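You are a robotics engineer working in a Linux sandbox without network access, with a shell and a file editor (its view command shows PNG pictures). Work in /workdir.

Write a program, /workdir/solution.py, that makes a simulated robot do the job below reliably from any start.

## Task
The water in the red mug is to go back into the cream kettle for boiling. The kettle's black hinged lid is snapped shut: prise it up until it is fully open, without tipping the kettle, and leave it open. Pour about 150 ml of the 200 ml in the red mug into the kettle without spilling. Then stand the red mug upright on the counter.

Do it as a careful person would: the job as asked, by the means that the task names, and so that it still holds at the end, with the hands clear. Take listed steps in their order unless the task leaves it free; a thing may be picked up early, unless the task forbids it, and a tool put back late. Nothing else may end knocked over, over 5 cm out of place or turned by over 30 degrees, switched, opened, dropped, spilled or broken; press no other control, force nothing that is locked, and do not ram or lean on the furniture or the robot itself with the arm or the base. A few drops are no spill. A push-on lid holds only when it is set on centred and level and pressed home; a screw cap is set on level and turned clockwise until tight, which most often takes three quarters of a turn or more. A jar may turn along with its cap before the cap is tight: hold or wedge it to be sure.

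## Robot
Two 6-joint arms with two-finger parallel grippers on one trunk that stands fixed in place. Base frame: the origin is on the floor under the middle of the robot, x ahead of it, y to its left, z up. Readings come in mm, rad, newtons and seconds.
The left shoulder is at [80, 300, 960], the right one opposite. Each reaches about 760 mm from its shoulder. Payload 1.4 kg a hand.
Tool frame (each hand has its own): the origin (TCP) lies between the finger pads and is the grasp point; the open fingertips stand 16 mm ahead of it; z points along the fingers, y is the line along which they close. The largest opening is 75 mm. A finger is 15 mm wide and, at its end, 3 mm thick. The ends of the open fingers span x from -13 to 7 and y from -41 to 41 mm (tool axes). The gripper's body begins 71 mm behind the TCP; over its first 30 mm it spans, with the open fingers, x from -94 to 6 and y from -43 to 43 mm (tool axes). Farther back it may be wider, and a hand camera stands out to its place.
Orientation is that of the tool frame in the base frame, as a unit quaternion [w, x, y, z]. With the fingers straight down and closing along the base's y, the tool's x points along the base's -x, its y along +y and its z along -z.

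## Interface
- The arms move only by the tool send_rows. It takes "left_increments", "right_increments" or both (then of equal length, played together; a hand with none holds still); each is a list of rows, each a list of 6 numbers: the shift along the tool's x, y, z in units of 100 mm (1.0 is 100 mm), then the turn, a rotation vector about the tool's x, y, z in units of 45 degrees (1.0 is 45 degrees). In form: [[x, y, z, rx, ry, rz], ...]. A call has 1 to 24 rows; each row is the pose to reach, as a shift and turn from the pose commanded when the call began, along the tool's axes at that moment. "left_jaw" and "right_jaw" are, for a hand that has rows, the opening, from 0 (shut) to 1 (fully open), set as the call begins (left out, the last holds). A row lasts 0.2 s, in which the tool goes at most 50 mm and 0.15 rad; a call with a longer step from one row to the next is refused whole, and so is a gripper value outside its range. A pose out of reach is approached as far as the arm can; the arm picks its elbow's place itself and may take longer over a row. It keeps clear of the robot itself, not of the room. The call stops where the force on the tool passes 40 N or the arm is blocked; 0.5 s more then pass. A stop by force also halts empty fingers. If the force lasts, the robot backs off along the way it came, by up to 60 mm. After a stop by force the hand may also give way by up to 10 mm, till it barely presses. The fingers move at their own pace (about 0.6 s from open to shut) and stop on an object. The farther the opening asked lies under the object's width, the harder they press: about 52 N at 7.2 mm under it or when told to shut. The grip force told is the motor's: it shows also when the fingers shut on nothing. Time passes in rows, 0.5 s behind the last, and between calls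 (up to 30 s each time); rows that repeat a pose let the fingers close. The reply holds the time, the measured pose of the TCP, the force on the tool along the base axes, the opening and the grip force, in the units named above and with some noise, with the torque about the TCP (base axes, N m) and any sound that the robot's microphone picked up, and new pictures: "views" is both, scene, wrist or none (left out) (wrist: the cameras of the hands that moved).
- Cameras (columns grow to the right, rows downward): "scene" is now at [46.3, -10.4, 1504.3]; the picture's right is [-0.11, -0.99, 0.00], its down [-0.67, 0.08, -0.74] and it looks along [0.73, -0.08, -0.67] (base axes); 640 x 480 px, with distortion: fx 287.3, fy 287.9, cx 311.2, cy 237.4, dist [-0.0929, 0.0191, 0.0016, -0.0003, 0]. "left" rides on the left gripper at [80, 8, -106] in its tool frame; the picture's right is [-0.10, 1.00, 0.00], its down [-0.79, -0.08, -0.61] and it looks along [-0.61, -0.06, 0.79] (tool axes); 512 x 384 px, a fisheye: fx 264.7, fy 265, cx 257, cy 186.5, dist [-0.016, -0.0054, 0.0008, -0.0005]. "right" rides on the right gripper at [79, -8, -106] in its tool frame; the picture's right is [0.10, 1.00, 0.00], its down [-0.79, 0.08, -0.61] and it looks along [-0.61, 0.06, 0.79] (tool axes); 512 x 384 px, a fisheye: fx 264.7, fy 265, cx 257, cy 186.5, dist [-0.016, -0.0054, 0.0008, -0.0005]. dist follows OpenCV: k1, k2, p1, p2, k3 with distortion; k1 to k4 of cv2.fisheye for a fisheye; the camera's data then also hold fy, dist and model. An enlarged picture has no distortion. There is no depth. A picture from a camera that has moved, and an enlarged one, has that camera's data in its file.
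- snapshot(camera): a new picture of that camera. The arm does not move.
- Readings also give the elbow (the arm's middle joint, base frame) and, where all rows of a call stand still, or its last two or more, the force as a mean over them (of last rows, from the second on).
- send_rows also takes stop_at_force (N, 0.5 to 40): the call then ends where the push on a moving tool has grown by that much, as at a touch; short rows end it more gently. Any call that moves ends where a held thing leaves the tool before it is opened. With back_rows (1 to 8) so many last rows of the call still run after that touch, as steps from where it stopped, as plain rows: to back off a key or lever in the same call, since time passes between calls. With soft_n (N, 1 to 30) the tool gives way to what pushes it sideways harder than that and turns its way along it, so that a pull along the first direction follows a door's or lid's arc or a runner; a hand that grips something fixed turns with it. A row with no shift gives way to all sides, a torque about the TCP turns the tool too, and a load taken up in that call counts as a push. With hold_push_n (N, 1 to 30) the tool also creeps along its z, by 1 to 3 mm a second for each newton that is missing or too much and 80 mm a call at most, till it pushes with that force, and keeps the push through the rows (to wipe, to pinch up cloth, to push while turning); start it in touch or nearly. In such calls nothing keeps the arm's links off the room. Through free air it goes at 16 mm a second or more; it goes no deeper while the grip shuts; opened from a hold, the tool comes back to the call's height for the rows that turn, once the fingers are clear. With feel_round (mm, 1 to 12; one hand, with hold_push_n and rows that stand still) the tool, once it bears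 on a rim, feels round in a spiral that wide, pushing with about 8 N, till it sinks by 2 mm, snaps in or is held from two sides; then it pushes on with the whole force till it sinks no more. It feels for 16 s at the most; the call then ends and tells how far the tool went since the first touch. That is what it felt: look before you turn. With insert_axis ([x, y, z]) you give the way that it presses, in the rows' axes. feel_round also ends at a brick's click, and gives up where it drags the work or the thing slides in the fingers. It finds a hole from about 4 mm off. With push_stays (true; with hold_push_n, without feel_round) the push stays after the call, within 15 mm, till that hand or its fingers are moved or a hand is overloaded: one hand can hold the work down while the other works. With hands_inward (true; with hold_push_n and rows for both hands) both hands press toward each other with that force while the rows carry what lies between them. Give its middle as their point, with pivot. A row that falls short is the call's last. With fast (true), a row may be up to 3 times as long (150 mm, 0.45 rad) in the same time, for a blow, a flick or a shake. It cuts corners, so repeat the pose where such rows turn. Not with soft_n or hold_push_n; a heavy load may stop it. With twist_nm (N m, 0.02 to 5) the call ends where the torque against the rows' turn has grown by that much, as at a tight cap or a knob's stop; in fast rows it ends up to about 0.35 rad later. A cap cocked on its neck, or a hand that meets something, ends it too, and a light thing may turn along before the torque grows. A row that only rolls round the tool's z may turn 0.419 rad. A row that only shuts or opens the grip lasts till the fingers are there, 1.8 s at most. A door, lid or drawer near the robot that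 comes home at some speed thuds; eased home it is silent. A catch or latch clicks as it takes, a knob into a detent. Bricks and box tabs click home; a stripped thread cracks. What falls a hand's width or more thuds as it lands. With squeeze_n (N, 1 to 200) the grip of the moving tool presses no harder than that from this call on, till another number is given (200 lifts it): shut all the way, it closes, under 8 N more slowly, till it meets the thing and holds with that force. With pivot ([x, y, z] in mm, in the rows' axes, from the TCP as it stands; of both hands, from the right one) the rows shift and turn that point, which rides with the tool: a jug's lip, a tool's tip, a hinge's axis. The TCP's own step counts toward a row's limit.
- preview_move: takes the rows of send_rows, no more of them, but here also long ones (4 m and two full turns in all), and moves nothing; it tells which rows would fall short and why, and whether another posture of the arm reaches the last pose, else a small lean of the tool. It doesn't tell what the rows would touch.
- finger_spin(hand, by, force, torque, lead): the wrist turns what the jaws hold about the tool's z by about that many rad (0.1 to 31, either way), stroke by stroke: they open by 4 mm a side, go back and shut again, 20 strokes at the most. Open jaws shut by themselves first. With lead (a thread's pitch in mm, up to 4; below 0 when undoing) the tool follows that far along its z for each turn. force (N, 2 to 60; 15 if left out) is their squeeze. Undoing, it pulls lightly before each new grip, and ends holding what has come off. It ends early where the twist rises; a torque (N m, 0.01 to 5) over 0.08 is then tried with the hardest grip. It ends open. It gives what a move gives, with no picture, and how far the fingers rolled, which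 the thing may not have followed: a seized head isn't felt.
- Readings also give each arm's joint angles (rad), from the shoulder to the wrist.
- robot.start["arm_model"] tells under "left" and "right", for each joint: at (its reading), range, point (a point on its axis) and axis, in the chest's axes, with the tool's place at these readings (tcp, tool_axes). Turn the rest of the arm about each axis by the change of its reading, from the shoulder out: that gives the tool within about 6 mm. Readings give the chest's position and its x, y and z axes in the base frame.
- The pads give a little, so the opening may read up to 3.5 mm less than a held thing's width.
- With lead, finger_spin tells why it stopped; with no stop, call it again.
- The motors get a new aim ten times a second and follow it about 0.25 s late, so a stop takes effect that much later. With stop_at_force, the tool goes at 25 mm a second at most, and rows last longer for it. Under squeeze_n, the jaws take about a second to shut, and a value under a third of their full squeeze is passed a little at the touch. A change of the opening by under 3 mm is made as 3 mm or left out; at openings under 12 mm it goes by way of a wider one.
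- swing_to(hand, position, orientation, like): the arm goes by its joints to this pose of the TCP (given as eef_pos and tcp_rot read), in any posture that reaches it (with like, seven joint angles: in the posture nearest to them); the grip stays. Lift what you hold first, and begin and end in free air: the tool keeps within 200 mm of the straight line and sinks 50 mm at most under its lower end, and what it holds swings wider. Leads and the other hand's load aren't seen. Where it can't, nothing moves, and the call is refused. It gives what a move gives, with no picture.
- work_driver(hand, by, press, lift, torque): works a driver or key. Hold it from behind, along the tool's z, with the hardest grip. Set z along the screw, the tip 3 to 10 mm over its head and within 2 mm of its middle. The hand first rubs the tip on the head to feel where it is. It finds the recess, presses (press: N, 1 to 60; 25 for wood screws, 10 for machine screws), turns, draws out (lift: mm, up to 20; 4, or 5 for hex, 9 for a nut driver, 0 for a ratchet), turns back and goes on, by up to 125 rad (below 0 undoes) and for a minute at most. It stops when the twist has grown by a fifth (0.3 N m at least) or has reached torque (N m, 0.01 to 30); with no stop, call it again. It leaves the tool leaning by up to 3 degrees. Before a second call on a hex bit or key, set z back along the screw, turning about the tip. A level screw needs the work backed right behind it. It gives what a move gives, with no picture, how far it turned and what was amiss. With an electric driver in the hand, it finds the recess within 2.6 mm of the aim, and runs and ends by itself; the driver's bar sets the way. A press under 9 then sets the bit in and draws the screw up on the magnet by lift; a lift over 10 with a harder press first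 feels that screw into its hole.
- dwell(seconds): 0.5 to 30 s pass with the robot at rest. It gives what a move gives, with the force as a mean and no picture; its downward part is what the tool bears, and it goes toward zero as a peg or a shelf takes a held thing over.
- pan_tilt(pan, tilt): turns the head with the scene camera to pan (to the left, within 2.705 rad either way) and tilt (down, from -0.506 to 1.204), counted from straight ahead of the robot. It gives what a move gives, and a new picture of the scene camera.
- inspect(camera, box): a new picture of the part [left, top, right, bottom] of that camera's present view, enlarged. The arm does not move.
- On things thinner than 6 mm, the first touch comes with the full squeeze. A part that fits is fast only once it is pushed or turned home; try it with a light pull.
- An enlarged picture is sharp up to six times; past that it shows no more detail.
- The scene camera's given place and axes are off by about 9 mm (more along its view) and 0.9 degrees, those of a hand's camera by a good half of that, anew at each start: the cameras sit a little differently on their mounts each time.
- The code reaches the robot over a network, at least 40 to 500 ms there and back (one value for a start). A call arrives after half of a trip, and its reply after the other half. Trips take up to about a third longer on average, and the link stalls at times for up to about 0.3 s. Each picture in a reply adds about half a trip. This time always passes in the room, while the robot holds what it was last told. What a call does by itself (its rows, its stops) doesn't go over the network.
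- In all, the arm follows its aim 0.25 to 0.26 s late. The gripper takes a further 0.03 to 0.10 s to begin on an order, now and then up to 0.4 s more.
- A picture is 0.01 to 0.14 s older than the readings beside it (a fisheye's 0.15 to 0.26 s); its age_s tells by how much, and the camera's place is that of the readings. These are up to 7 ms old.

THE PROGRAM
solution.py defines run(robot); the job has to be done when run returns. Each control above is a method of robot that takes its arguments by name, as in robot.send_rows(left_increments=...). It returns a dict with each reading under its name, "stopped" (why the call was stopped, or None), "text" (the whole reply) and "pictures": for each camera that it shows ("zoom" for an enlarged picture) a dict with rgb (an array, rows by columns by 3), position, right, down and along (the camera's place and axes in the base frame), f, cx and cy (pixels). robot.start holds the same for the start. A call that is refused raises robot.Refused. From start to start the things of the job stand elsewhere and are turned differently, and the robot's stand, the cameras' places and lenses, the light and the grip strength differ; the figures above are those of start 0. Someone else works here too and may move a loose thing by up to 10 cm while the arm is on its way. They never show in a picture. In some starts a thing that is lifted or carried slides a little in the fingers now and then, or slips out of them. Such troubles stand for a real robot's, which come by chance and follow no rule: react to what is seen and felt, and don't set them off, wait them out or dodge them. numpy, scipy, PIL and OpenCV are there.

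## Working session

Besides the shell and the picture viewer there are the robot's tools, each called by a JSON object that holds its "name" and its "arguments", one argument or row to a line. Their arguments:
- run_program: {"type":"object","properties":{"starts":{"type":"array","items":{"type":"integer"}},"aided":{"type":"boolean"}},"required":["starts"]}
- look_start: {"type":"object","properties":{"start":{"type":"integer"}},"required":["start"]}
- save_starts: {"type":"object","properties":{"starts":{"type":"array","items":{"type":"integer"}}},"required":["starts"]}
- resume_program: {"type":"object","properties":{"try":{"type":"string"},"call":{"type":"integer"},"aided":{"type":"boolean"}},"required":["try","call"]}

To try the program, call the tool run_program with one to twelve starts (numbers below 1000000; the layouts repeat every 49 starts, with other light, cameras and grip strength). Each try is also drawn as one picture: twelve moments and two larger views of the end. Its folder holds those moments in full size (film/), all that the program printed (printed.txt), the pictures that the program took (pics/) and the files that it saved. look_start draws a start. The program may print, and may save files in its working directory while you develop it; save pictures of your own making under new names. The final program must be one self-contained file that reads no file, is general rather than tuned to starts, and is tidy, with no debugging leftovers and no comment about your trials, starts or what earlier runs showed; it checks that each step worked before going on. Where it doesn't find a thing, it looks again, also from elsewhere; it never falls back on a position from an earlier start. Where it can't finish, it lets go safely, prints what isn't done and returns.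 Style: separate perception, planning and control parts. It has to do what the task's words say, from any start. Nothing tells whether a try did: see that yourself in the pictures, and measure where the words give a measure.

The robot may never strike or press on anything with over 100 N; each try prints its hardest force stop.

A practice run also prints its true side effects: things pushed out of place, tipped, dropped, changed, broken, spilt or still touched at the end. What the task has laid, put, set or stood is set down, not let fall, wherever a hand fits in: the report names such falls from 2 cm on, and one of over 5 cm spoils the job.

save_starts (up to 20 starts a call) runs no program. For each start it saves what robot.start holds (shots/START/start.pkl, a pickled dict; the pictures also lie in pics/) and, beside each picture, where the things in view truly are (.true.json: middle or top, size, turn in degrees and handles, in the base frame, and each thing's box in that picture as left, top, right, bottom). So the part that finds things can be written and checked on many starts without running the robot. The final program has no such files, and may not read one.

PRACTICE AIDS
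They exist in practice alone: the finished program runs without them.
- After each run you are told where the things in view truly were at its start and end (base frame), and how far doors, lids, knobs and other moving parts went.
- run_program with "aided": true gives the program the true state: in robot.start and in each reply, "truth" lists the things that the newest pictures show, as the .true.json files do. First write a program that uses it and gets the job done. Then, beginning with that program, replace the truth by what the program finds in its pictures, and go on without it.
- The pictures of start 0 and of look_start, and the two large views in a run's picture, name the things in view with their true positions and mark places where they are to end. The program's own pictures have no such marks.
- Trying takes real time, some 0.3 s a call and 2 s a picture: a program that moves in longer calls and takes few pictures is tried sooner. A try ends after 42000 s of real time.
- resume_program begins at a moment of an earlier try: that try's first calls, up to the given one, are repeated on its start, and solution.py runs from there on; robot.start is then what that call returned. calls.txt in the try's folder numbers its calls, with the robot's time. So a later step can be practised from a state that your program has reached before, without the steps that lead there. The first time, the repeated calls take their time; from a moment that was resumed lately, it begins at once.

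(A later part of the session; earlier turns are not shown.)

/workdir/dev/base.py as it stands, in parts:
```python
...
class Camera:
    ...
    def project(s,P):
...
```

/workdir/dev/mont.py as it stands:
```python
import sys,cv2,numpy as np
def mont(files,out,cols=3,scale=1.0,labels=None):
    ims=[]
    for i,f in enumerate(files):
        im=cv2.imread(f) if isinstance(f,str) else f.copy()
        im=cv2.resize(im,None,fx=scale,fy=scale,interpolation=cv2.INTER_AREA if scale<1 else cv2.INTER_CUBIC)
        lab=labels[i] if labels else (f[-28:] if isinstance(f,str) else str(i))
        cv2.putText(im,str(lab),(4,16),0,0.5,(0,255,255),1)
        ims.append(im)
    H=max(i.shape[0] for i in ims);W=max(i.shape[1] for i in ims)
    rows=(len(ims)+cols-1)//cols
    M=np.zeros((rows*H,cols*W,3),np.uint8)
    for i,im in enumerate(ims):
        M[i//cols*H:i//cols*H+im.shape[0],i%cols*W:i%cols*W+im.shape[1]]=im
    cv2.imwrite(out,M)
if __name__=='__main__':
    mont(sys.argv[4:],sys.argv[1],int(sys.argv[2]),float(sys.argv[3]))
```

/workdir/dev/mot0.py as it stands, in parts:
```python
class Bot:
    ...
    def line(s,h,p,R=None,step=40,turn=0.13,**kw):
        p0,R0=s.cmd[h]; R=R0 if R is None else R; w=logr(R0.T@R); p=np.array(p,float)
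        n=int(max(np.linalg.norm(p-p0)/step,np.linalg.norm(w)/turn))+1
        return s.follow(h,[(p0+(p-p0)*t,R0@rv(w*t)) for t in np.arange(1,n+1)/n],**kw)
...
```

{"name": "run_program", "arguments": {
  "starts": [0,1,3,4,5,6,7,9,12,13,18,29],
  "aided": true
}}

```text
start 0: the program ran to its end; ended at 7 s after 8 calls; force stops 0; side effects: none; picture: runs/008_start0/film.png
truly, at the start (base frame, mm): kettle lid middle [580.0, 157.0, 1099.0], turned to -0.0 degrees (shut 0.0, open 82.0); mug middle [578.0, -57.0, 947.0], turned 64.0 degrees; kettle middle [563.0, 180.0, 998.0], turned 127.0 degrees; tea counter top [510.0, 100.0, 900.0], turned -90.0 degrees; kettle switch middle [626.0, 257.0, 922.0], turned to -0.0 degrees (shut 0.0, open 14.0); sponge middle [450.0, 630.0, 916.0]; coffee machine switch middle [645.0, -608.0, 923.0], turned to -7.0 degrees (shut -7.0, open 7.0)
truly, at the end (base frame, mm): kettle lid middle [580.0, 157.0, 1099.0], turned to -0.0 degrees (shut 0.0, open 82.0); mug middle [578.0, -57.0, 947.0], turned 64.0 degrees; kettle middle [563.0, 180.0, 998.0], turned 127.0 degrees; tea counter top [510.0, 100.0, 900.0], turned -90.0 degrees; sponge middle [450.0, 630.0, 916.0]
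truly, parts that move: kettle lid turns from 0 (shut) to 82 (open) degrees: -0 at the start, -0 to -0 on the way, -0 at the end; kettle switch turns from 0 (shut) to 14 (open) degrees: -0 at the start, -0 to -0 on the way, -0 at the end; coffee machine switch turns from -7 (shut) to 7 (open) degrees: -7 at the start, -7 to -7 on the way, -7 at the end

start 1: the program ran to its end; ended at 8 s after 8 calls; force stops 0; side effects: none; picture: runs/008_start1/film.png
truly, at the start (base frame, mm): kettle lid middle [446.0, 49.0, 1099.0], turned to -0.0 degrees (shut 0.0, open 82.0); mug middle [415.0, -198.0, 947.0], turned -146.0 degrees; kettle middle [435.0, 74.0, 998.0], turned 115.0 degrees; tea counter top [510.0, 0.0, 900.0], turned -90.0 degrees; kettle switch middle [511.0, 138.0, 922.0], turned to -0.0 degrees (shut 0.0, open 14.0); sponge middle [450.0, 530.0, 916.0]; mug middle [649.0, 50.0, 947.0], turned 136.0 degrees; mug middle [649.0, -270.0, 947.0], turned 38.0 degrees
truly, at the end (base frame, mm): kettle lid middle [446.0, 49.0, 1099.0], turned to -0.0 degrees (shut 0.0, open 82.0); mug middle [415.0, -198.0, 947.0], turned -146.0 degrees; kettle middle [435.0, 74.0, 998.0], turned 115.0 degrees; sponge middle [450.0, 530.0, 916.0]
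truly, parts that move: kettle lid turns from 0 (shut) to 82 (open) degrees: -0 at the start, -0 to -0 on the way, -0 at the end; kettle switch turns from 0 (shut) to 14 (open) degrees: -0 at the start, -0 to -0 on the way, -0 at the end

start 3: the program ran to its end; ended at 7 s after 8 calls; force stops 0; side effects: none; picture: runs/008_start3/film.png
truly, at the start (base frame, mm): kettle lid middle [464.0, 148.0, 1099.0], turned to -0.0 degrees (shut 0.0, open 82.0); mug middle [426.0, -161.0, 947.0], turned 92.0 degrees; kettle middle [465.0, 176.0, 998.0], turned 88.0 degrees; tea counter top [510.0, 50.0, 900.0], turned -90.0 degrees; kettle switch middle [562.0, 197.0, 922.0], turned to -0.0 degrees (shut 0.0, open 14.0); sponge middle [450.0, 580.0, 916.0]; mug middle [630.0, 100.0, 947.0], turned 136.0 degrees
truly, at the end (base frame, mm): kettle lid middle [464.0, 148.0, 1099.0], turned to -0.0 degrees (shut 0.0, open 82.0); mug middle [426.0, -161.0, 947.0], turned 92.0 degrees; kettle middle [465.0, 176.0, 998.0], turned 88.0 degrees; tea counter top [510.0, 50.0, 900.0], turned -90.0 degrees; sponge middle [450.0, 580.0, 916.0]
truly, parts that move: kettle lid turns from 0 (shut) to 82 (open) degrees: -0 at the start, -0 to -0 on the way, -0 at the end; kettle switch turns from 0 (shut) to 14 (open) degrees: -0 at the start, -0 to -0 on the way, -0 at the end

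start 4: the program ran to its end; ended at 8 s after 10 calls; force stops 0; side effects: none; picture: runs/008_start4/film.png
truly, at the start (base frame, mm): kettle lid middle [541.0, 279.0, 1099.0], turned to -0.0 degrees (shut 0.0, open 82.0); mug middle [448.0, 37.0, 947.0], turned 62.0 degrees; kettle middle [547.0, 251.0, 998.0], turned -78.0 degrees; tea counter top [560.0, 100.0, 900.0], turned -90.0 degrees; kettle switch middle [457.0, 208.0, 922.0], turned to -0.0 degrees (shut 0.0, open 14.0); sponge middle [500.0, 630.0, 916.0]; parts carton middle [558.0, 246.0, 533.0], turned -90.0 degrees; right tea cupboard door middle [395.0, -455.0, 477.0], turned to 0.0 degrees (shut 0.0, open 100.0)
truly, at the end (base frame, mm): kettle lid middle [541.0, 279.0, 1099.0], turned to -0.0 degrees (shut 0.0, open 82.0); mug middle [448.0, 37.0, 947.0], turned 62.0 degrees; kettle middle [547.0, 251.0, 998.0], turned -78.0 degrees; tea counter top [560.0, 100.0, 900.0], turned -90.0 degrees; sponge middle [500.0, 630.0, 916.0]; kettle switch middle [457.0, 208.0, 922.0], turned to -0.0 degrees (shut 0.0, open 14.0)
truly, parts that move: kettle lid turns from 0 (shut) to 82 (open) degrees: -0 at the start, -0 to -0 on the way, -0 at the end; kettle switch turns from 0 (shut) to 14 (open) degrees: -0 at the start, -0 to -0 on the way, -0 at the end; right tea cupboard door turns from 0 (shut) to 100 (open) degrees: 0 at the start, 0 to 0 on the way, 0 at the end

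start 5: the program ran to its end; ended at 7 s after 8 calls; force stops 0; side effects: none; picture: runs/008_start5/film.png
truly, at the start (base frame, mm): kettle lid middle [401.0, 175.0, 1099.0], turned to -0.0 degrees (shut 0.0, open 82.0); mug middle [433.0, -167.0, 947.0], turned -172.0 degrees; kettle middle [400.0, 147.0, 998.0], turned -89.0 degrees; tea counter top [510.0, 50.0, 900.0], turned -90.0 degrees; sponge middle [450.0, 580.0, 916.0]; kettle switch middle [304.0, 121.0, 922.0], turned to -0.0 degrees (shut 0.0, open 14.0)
truly, at the end (base frame, mm): kettle lid middle [401.0, 175.0, 1099.0], turned to -0.0 degrees (shut 0.0, open 82.0); mug middle [433.0, -167.0, 947.0], turned -172.0 degrees; kettle middle [400.0, 147.0, 998.0], turned -89.0 degrees; tea counter top [510.0, 50.0, 900.0], turned -90.0 degrees; sponge middle [450.0, 580.0, 916.0]; kettle switch middle [304.0, 121.0, 922.0], turned to -0.0 degrees (shut 0.0, open 14.0)
truly, parts that move: kettle lid turns from 0 (shut) to 82 (open) degrees: -0 at the start, -0 to -0 on the way, -0 at the end; kettle switch turns from 0 (shut) to 14 (open) degrees: -0 at the start, -0 to -0 on the way, -0 at the end

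start 6: the program ran to its end; ended at 8 s after 10 calls; force stops 0; side effects: none; picture: runs/008_start6/film.png
truly, at the start (base frame, mm): kettle lid middle [498.0, 212.0, 1099.0], turned to -0.0 degrees (shut 0.0, open 82.0); mug middle [507.0, -141.0, 947.0], turned -66.0 degrees; kettle middle [499.0, 184.0, 998.0], turned -87.0 degrees; tea counter top [560.0, 50.0, 900.0], turned -90.0 degrees; kettle switch middle [404.0, 154.0, 922.0], turned to -0.0 degrees (shut 0.0, open 14.0); sponge middle [500.0, 580.0, 916.0]; mug middle [687.0, -220.0, 947.0], turned 38.0 degrees; parts carton middle [548.0, -294.0, 533.0], turned -93.0 degrees; mug middle [687.0, 100.0, 947.0], turned 136.0 degrees; left tea cupboard door middle [395.0, 445.0, 477.0], turned to 0.0 degrees (shut 0.0, open 100.0)
truly, at the end (base frame, mm): kettle lid middle [498.0, 212.0, 1099.0], turned to -0.0 degrees (shut 0.0, open 82.0); mug middle [507.0, -141.0, 947.0], turned -66.0 degrees; kettle middle [499.0, 184.0, 998.0], turned -87.0 degrees; tea counter top [560.0, 50.0, 900.0], turned -90.0 degrees; sponge middle [500.0, 580.0, 916.0]; kettle switch middle [404.0, 154.0, 922.0], turned to -0.0 degrees (shut 0.0, open 14.0)
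truly, parts that move: kettle lid turns from 0 (shut) to 82 (open) degrees: -0 at the start, -0 to -0 on the way, -0 at the end; kettle switch turns from 0 (shut) to 14 (open) degrees: -0 at the start, -0 to -0 on the way, -0 at the end; left tea cupboard door turns from 0 (shut) to 100 (open) degrees: 0 at the start, 0 to 0 on the way, 0 at the end

start 7: the program ran to its end; ended at 11 s after 10 calls; force stops 0; side effects: none; picture: runs/008_start7/film.png
truly, at the start (base frame, mm): kettle lid middle [551.0, 188.0, 1099.0], turned to -0.0 degrees (shut 0.0, open 82.0); mug middle [683.0, -161.0, 947.0], turned -63.0 degrees; kettle middle [579.0, 187.0, 998.0], turned -2.0 degrees; tea counter top [660.0, -50.0, 900.0], turned -90.0 degrees; sponge middle [600.0, 480.0, 916.0]; kettle switch middle [600.0, 90.0, 922.0], turned to -0.0 degrees (shut 0.0, open 14.0); left tea cupboard door middle [495.0, 345.0, 477.0], turned to 0.0 degrees (shut 0.0, open 100.0); parts carton middle [648.0, -394.0, 533.0], turned -93.0 degrees; mug middle [850.0, -273.0, 947.0], turned 38.0 degrees
truly, at the end (base frame, mm): kettle lid middle [551.0, 188.0, 1099.0], turned to -0.0 degrees (shut 0.0, open 82.0); mug middle [683.0, -161.0, 947.0], turned -63.0 degrees; kettle middle [579.0, 187.0, 998.0], turned -2.0 degrees; tea counter top [660.0, -50.0, 900.0], turned -90.0 degrees; sponge middle [600.0, 480.0, 916.0]
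truly, parts that move: kettle lid turns from 0 (shut) to 82 (open) degrees: -0 at the start, -0 to -0 on the way, -0 at the end; kettle switch turns from 0 (shut) to 14 (open) degrees: -0 at the start, -0 to -0 on the way, -0 at the end; left tea cupboard door turns from 0 (shut) to 100 (open) degrees: 0 at the start, 0 to 0 on the way, 0 at the end

start 9: the program ran to its end; ended at 8 s after 10 calls; force stops 0; side effects: none; picture: runs/008_start9/film.png
truly, at the start (base frame, mm): kettle lid middle [545.0, -31.0, 1099.0], turned to -0.0 degrees (shut 0.0, open 82.0); mug middle [578.0, -229.0, 947.0], turned 115.0 degrees; kettle middle [552.0, -3.0, 998.0], turned 77.0 degrees; tea counter top [610.0, 0.0, 900.0], turned -90.0 degrees; sponge middle [550.0, 530.0, 916.0]; left tea cupboard door middle [445.0, 395.0, 477.0], turned to 0.0 degrees (shut 0.0, open 100.0); mug middle [739.0, -270.0, 947.0], turned 38.0 degrees; mug middle [739.0, 50.0, 947.0], turned 136.0 degrees
truly, at the end (base frame, mm): kettle lid middle [545.0, -31.0, 1099.0], turned to -0.0 degrees (shut 0.0, open 82.0); mug middle [578.0, -229.0, 947.0], turned 115.0 degrees; kettle middle [552.0, -3.0, 998.0], turned 77.0 degrees; tea counter top [610.0, 0.0, 900.0], turned -90.0 degrees; sponge middle [550.0, 530.0, 916.0]
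truly, parts that move: kettle lid turns from 0 (shut) to 82 (open) degrees: -0 at the start, -0 to -0 on the way, -0 at the end; left tea cupboard door turns from 0 (shut) to 100 (open) degrees: 0 at the start, 0 to 0 on the way, 0 at the end

start 12: the program ran to its end; ended at 13 s after 10 calls; force stops 0; side effects: none; picture: runs/008_start12/film.png
truly, at the start (base frame, mm): kettle lid middle [493.0, 74.0, 1099.0], turned to -0.0 degrees (shut 0.0, open 82.0); mug middle [409.0, -200.0, 947.0], turned 93.0 degrees; kettle middle [509.0, 97.0, 998.0], turned 55.0 degrees; tea counter top [560.0, -150.0, 900.0], turned -90.0 degrees; sponge middle [500.0, 380.0, 916.0]; kettle switch middle [602.0, 60.0, 922.0], turned to -0.0 degrees (shut 0.0, open 14.0); left tea cupboard door middle [395.0, 245.0, 477.0], turned to 0.0 degrees (shut 0.0, open 100.0); middle tea cupboard door middle [395.0, -230.0, 477.0], turned to 0.0 degrees (shut 0.0, open 100.0)
truly, at the end (base frame, mm): kettle lid middle [493.0, 74.0, 1099.0], turned to -0.0 degrees (shut 0.0, open 82.0); mug middle [409.0, -200.0, 947.0], turned 93.0 degrees; kettle middle [509.0, 97.0, 998.0], turned 55.0 degrees; tea counter top [560.0, -150.0, 900.0], turned -90.0 degrees; sponge middle [500.0, 380.0, 916.0]
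truly, parts that move: kettle lid turns from 0 (shut) to 82 (open) degrees: -0 at the start, -0 to -0 on the way, -0 at the end; kettle switch turns from 0 (shut) to 14 (open) degrees: -0 at the start, -0 to -0 on the way, -0 at the end; left tea cupboard door turns from 0 (shut) to 100 (open) degrees: 0 at the start, 0 to 0 on the way, 0 at the end; middle tea cupboard door turns from 0 (shut) to 100 (open) degrees: 0 at the start, 0 to 0 on the way, 0 at the end

start 13: the program ran to its end; ended at 8 s after 10 calls; force stops 0; side effects: none; picture: runs/008_start13/film.png
truly, at the start (base frame, mm): kettle lid middle [565.0, 78.0, 1099.0], turned to -0.0 degrees (shut 0.0, open 82.0); mug middle [547.0, -282.0, 947.0], turned 111.0 degrees; kettle middle [559.0, 106.0, 998.0], turned 103.0 degrees; tea counter top [660.0, -150.0, 900.0], turned -90.0 degrees; sponge middle [600.0, 380.0, 916.0]; left tea cupboard door middle [495.0, 245.0, 477.0], turned to 0.0 degrees (shut 0.0, open 100.0); middle tea cupboard door middle [495.0, -230.0, 477.0], turned to 0.0 degrees (shut 0.0, open 100.0); mug middle [850.0, -346.0, 947.0], turned 38.0 degrees
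truly, at the end (base frame, mm): kettle lid middle [565.0, 78.0, 1099.0], turned to -0.0 degrees (shut 0.0, open 82.0); mug middle [547.0, -282.0, 947.0], turned 111.0 degrees; kettle middle [559.0, 106.0, 998.0], turned 103.0 degrees; tea counter top [660.0, -150.0, 900.0], turned -90.0 degrees; sponge middle [600.0, 380.0, 916.0]
truly, parts that move: kettle lid turns from 0 (shut) to 82 (open) degrees: -0 at the start, -0 to -0 on the way, -0 at the end; left tea cupboard door turns from 0 (shut) to 100 (open) degrees: 0 at the start, 0 to 0 on the way, 0 at the end; middle tea cupboard door turns from 0 (shut) to 100 (open) degrees: 0 at the start, 0 to 0 on the way, 0 at the end

start 18: the program ran to its end; ended at 12 s after 10 calls; force stops 0; side effects: none; picture: runs/008_start18/film.png
truly, at the start (base frame, mm): kettle lid middle [525.0, 163.0, 1099.0], turned to -0.0 degrees (shut 0.0, open 82.0); mug middle [570.0, -132.0, 947.0], turned 84.0 degrees; kettle middle [497.0, 160.0, 998.0], turned -173.0 degrees; tea counter top [560.0, 50.0, 900.0], turned -90.0 degrees; kettle switch middle [461.0, 253.0, 922.0], turned to -0.0 degrees (shut 0.0, open 14.0); sponge middle [500.0, 580.0, 916.0]; mug middle [707.0, -220.0, 947.0], turned 38.0 degrees; parts carton middle [548.0, -294.0, 533.0], turned -93.0 degrees; left tea cupboard door middle [395.0, 445.0, 477.0], turned to 0.0 degrees (shut 0.0, open 100.0)
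truly, at the end (base frame, mm): kettle lid middle [525.0, 163.0, 1099.0], turned to -0.0 degrees (shut 0.0, open 82.0); mug middle [570.0, -132.0, 947.0], turned 84.0 degrees; kettle middle [497.0, 160.0, 998.0], turned -173.0 degrees; tea counter top [560.0, 50.0, 900.0], turned -90.0 degrees; sponge middle [500.0, 580.0, 916.0]; kettle switch middle [461.0, 253.0, 922.0], turned to -0.0 degrees (shut 0.0, open 14.0)
truly, parts that move: kettle lid turns from 0 (shut) to 82 (open) degrees: -0 at the start, -0 to -0 on the way, -0 at the end; kettle switch turns from 0 (shut) to 14 (open) degrees: -0 at the start, -0 to -0 on the way, -0 at the end; left tea cupboard door turns from 0 (shut) to 100 (open) degrees: 0 at the start, 0 to 0 on the way, 0 at the end

start 29: the program ran to its end; ended at 10 s after 8 calls; force stops 0; side effects: none; picture: runs/008_start29/film.png
truly, at the start (base frame, mm): kettle lid middle [531.0, 119.0, 1099.0], turned to -0.0 degrees (shut 0.0, open 82.0); mug middle [385.0, -111.0, 947.0], turned -87.0 degrees; kettle middle [507.0, 105.0, 998.0], turned -149.0 degrees; tea counter top [510.0, 50.0, 900.0], turned -90.0 degrees; kettle switch middle [437.0, 175.0, 922.0], turned to -0.0 degrees (shut 0.0, open 14.0); sponge middle [450.0, 580.0, 916.0]
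truly, at the end (base frame, mm): kettle lid middle [531.0, 119.0, 1099.0], turned to -0.0 degrees (shut 0.0, open 82.0); mug middle [385.0, -111.0, 947.0], turned -87.0 degrees; kettle middle [507.0, 105.0, 998.0], turned -149.0 degrees; tea counter top [510.0, 50.0, 900.0], turned -90.0 degrees; sponge middle [450.0, 580.0, 916.0]; kettle switch middle [437.0, 175.0, 922.0], turned to -0.0 degrees (shut 0.0, open 14.0)
truly, parts that move: kettle lid turns from 0 (shut) to 82 (open) degrees: -0 at the start, -0 to -0 on the way, -0 at the end; kettle switch turns from 0 (shut) to 14 (open) degrees: -0 at the start, -0 to -0 on the way, -0 at the end
```

```bash
cd /workdir/dev; cat > t3.py <<'E'
from base import *
from mont import mont
S=[0,1,3,4,5,6,7,9,12,13,18,29]
L=[pickle.load(open(f'../runs/008_start{s}/log.pkl','rb')) for s in S]
for k in ('kettle','mug'):
    mont([l[k]['rgb'][...,::-1] for l in L],f'../out/{k}.png',4,0.7,S)
E
python3 t3.py
```

```text
(no output)
```

View /workdir/out/kettle.png

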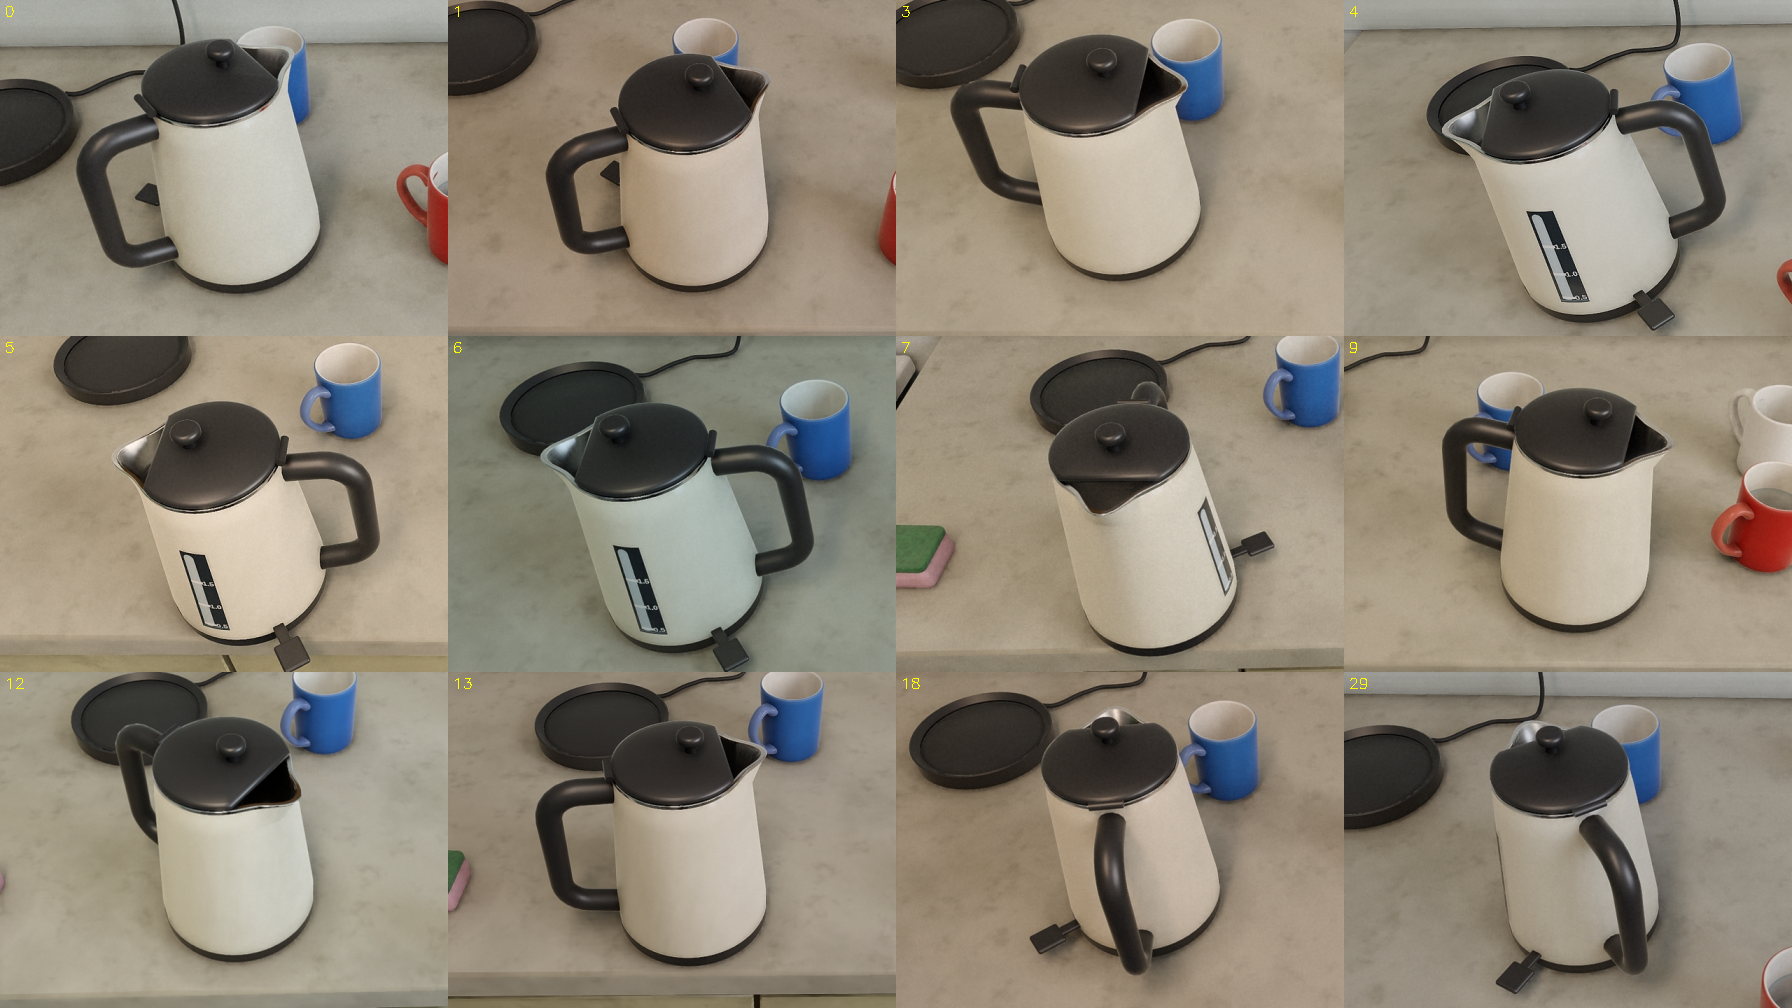

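View /workdir/out/mug.png

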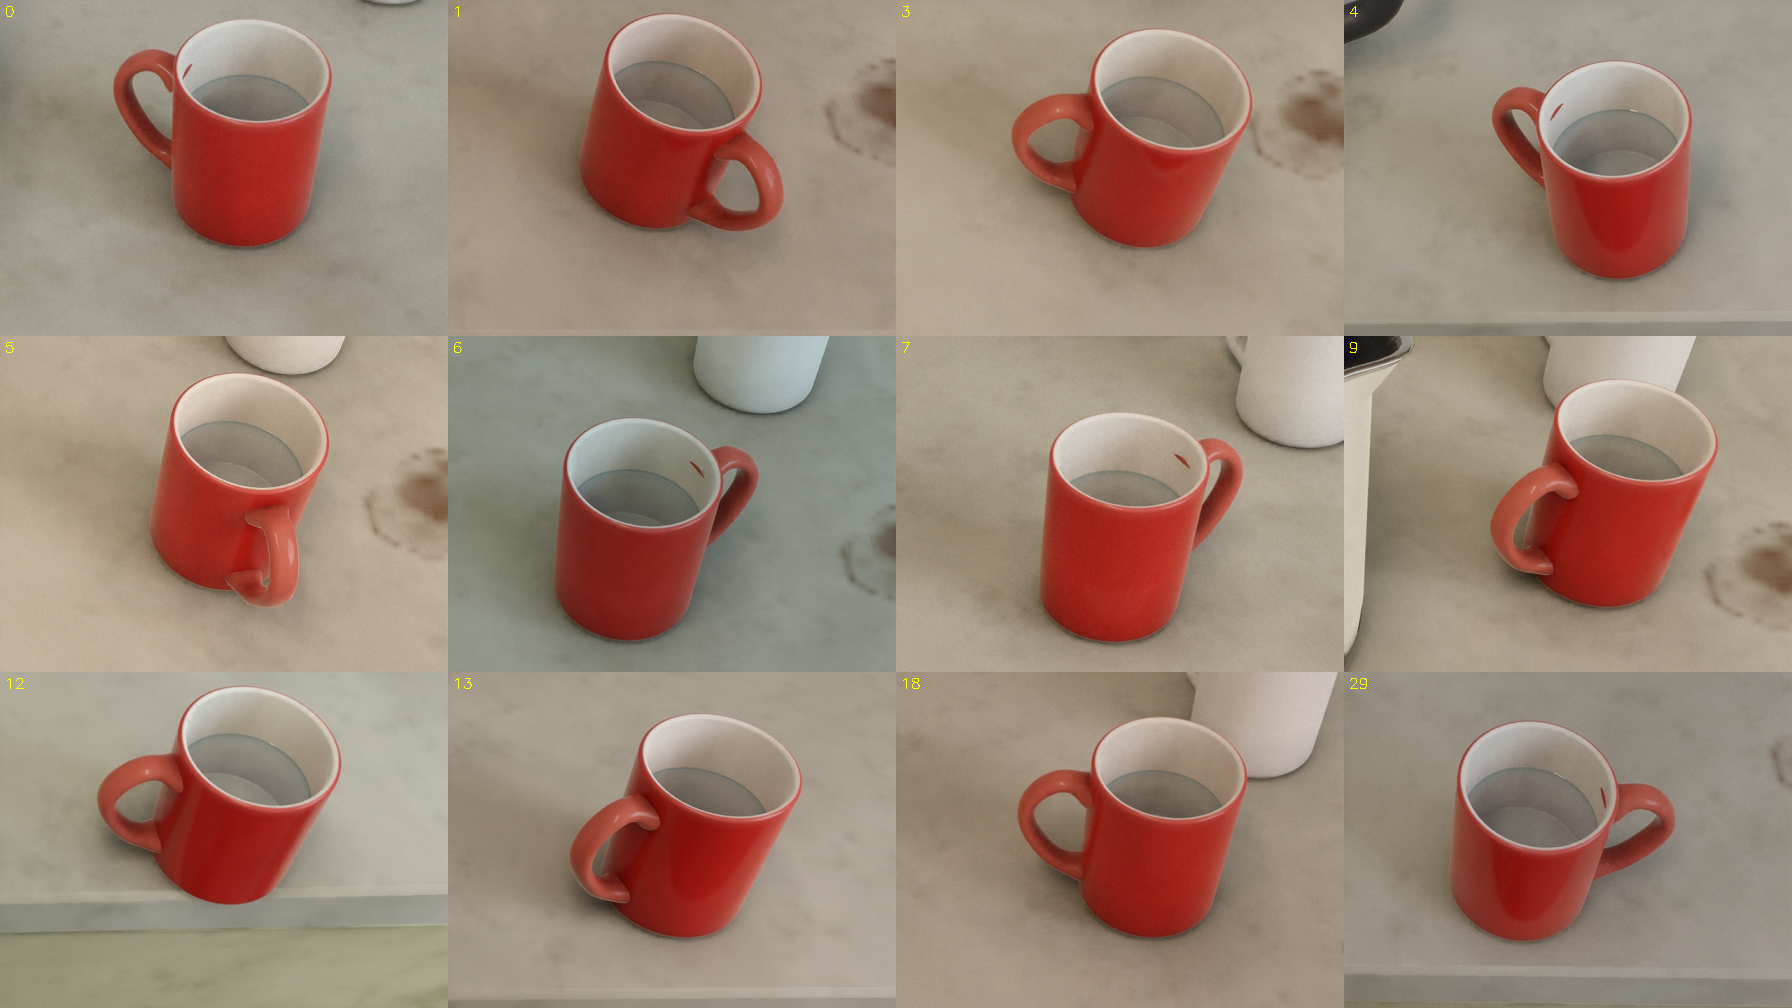

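```bash
cd /workdir/dev; cat > t4.py <<'E'
from base import *
from mont import mont
def rect(pic,O,ex,ez,xr,zr,sc):
    c=Camera(pic); X,Zz=np.meshgrid(np.arange(xr[0],xr[1],1/sc),np.arange(zr[1],zr[0],-1/sc))
    uv=c.project(O+X[...,None]*ex+Zz[...,None]*ez).astype(np.float32)
    im=cv2.remap(c.rgb,uv[...,0],uv[...,1],cv2.INTER_CUBIC)
    im=(255*(im/255.)**0.7).astype(np.uint8)[...,::-1].copy()
    for x in range(xr[0],xr[1],20):
        cv2.line(im,(int((x-xr[0])*sc),0),(int((x-xr[0])*sc),2000),(255,255,0),1); cv2.putText(im,str(x),(int((x-xr[0])*sc)+2,im.shape[0]-5),0,0.4,(0,0,0),1)
    for z in range(zr[0],zr[1],20):
        cv2.line(im,(0,int((zr[1]-z)*sc)),(2000,int((zr[1]-z)*sc)),(255,255,0),1); cv2.putText(im,str(z),(2,int((zr[1]-z)*sc)-2),0,0.4,(0,0,0),1)
    return im
out=[]
l=pickle.load(open('../runs/008_start13/log.pkl','rb')); T={t['name']:t for t in l['truth'][::-1]}
a=np.radians(T['kettle']['yaw']); ex=np.array([np.cos(a),np.sin(a),0]); O=np.r_[T['kettle lid']['centre'][:2],900.]
out.append(rect(l['kettle'],O,ex,Z,(-100,160),(0,260),3))
out.append(rect(l['lid'],O+199*Z,ex,np.cross(Z,ex),(-100,80),(-80,80),4.3))
l=pickle.load(open('../runs/008_start18/log.pkl','rb')); T={t['name']:t for t in l['truth'][::-1]}
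a=np.radians(T['mug']['yaw']); ex=np.array([np.cos(a),np.sin(a),0]); O=np.r_[T['mug']['centre'][:2],900.]-19*ex
out.append(rect(l['mug'],O,ex,Z,(-60,100),(-20,120),4.8))
out.append(rect(l['mug'],O+95*Z,ex,np.cross(Z,ex),(-60,100),(-60,60),4.8))
mont(out,'../out/m1.png',2,1)
E
python3 t4.py
```

```text
(no output)
```

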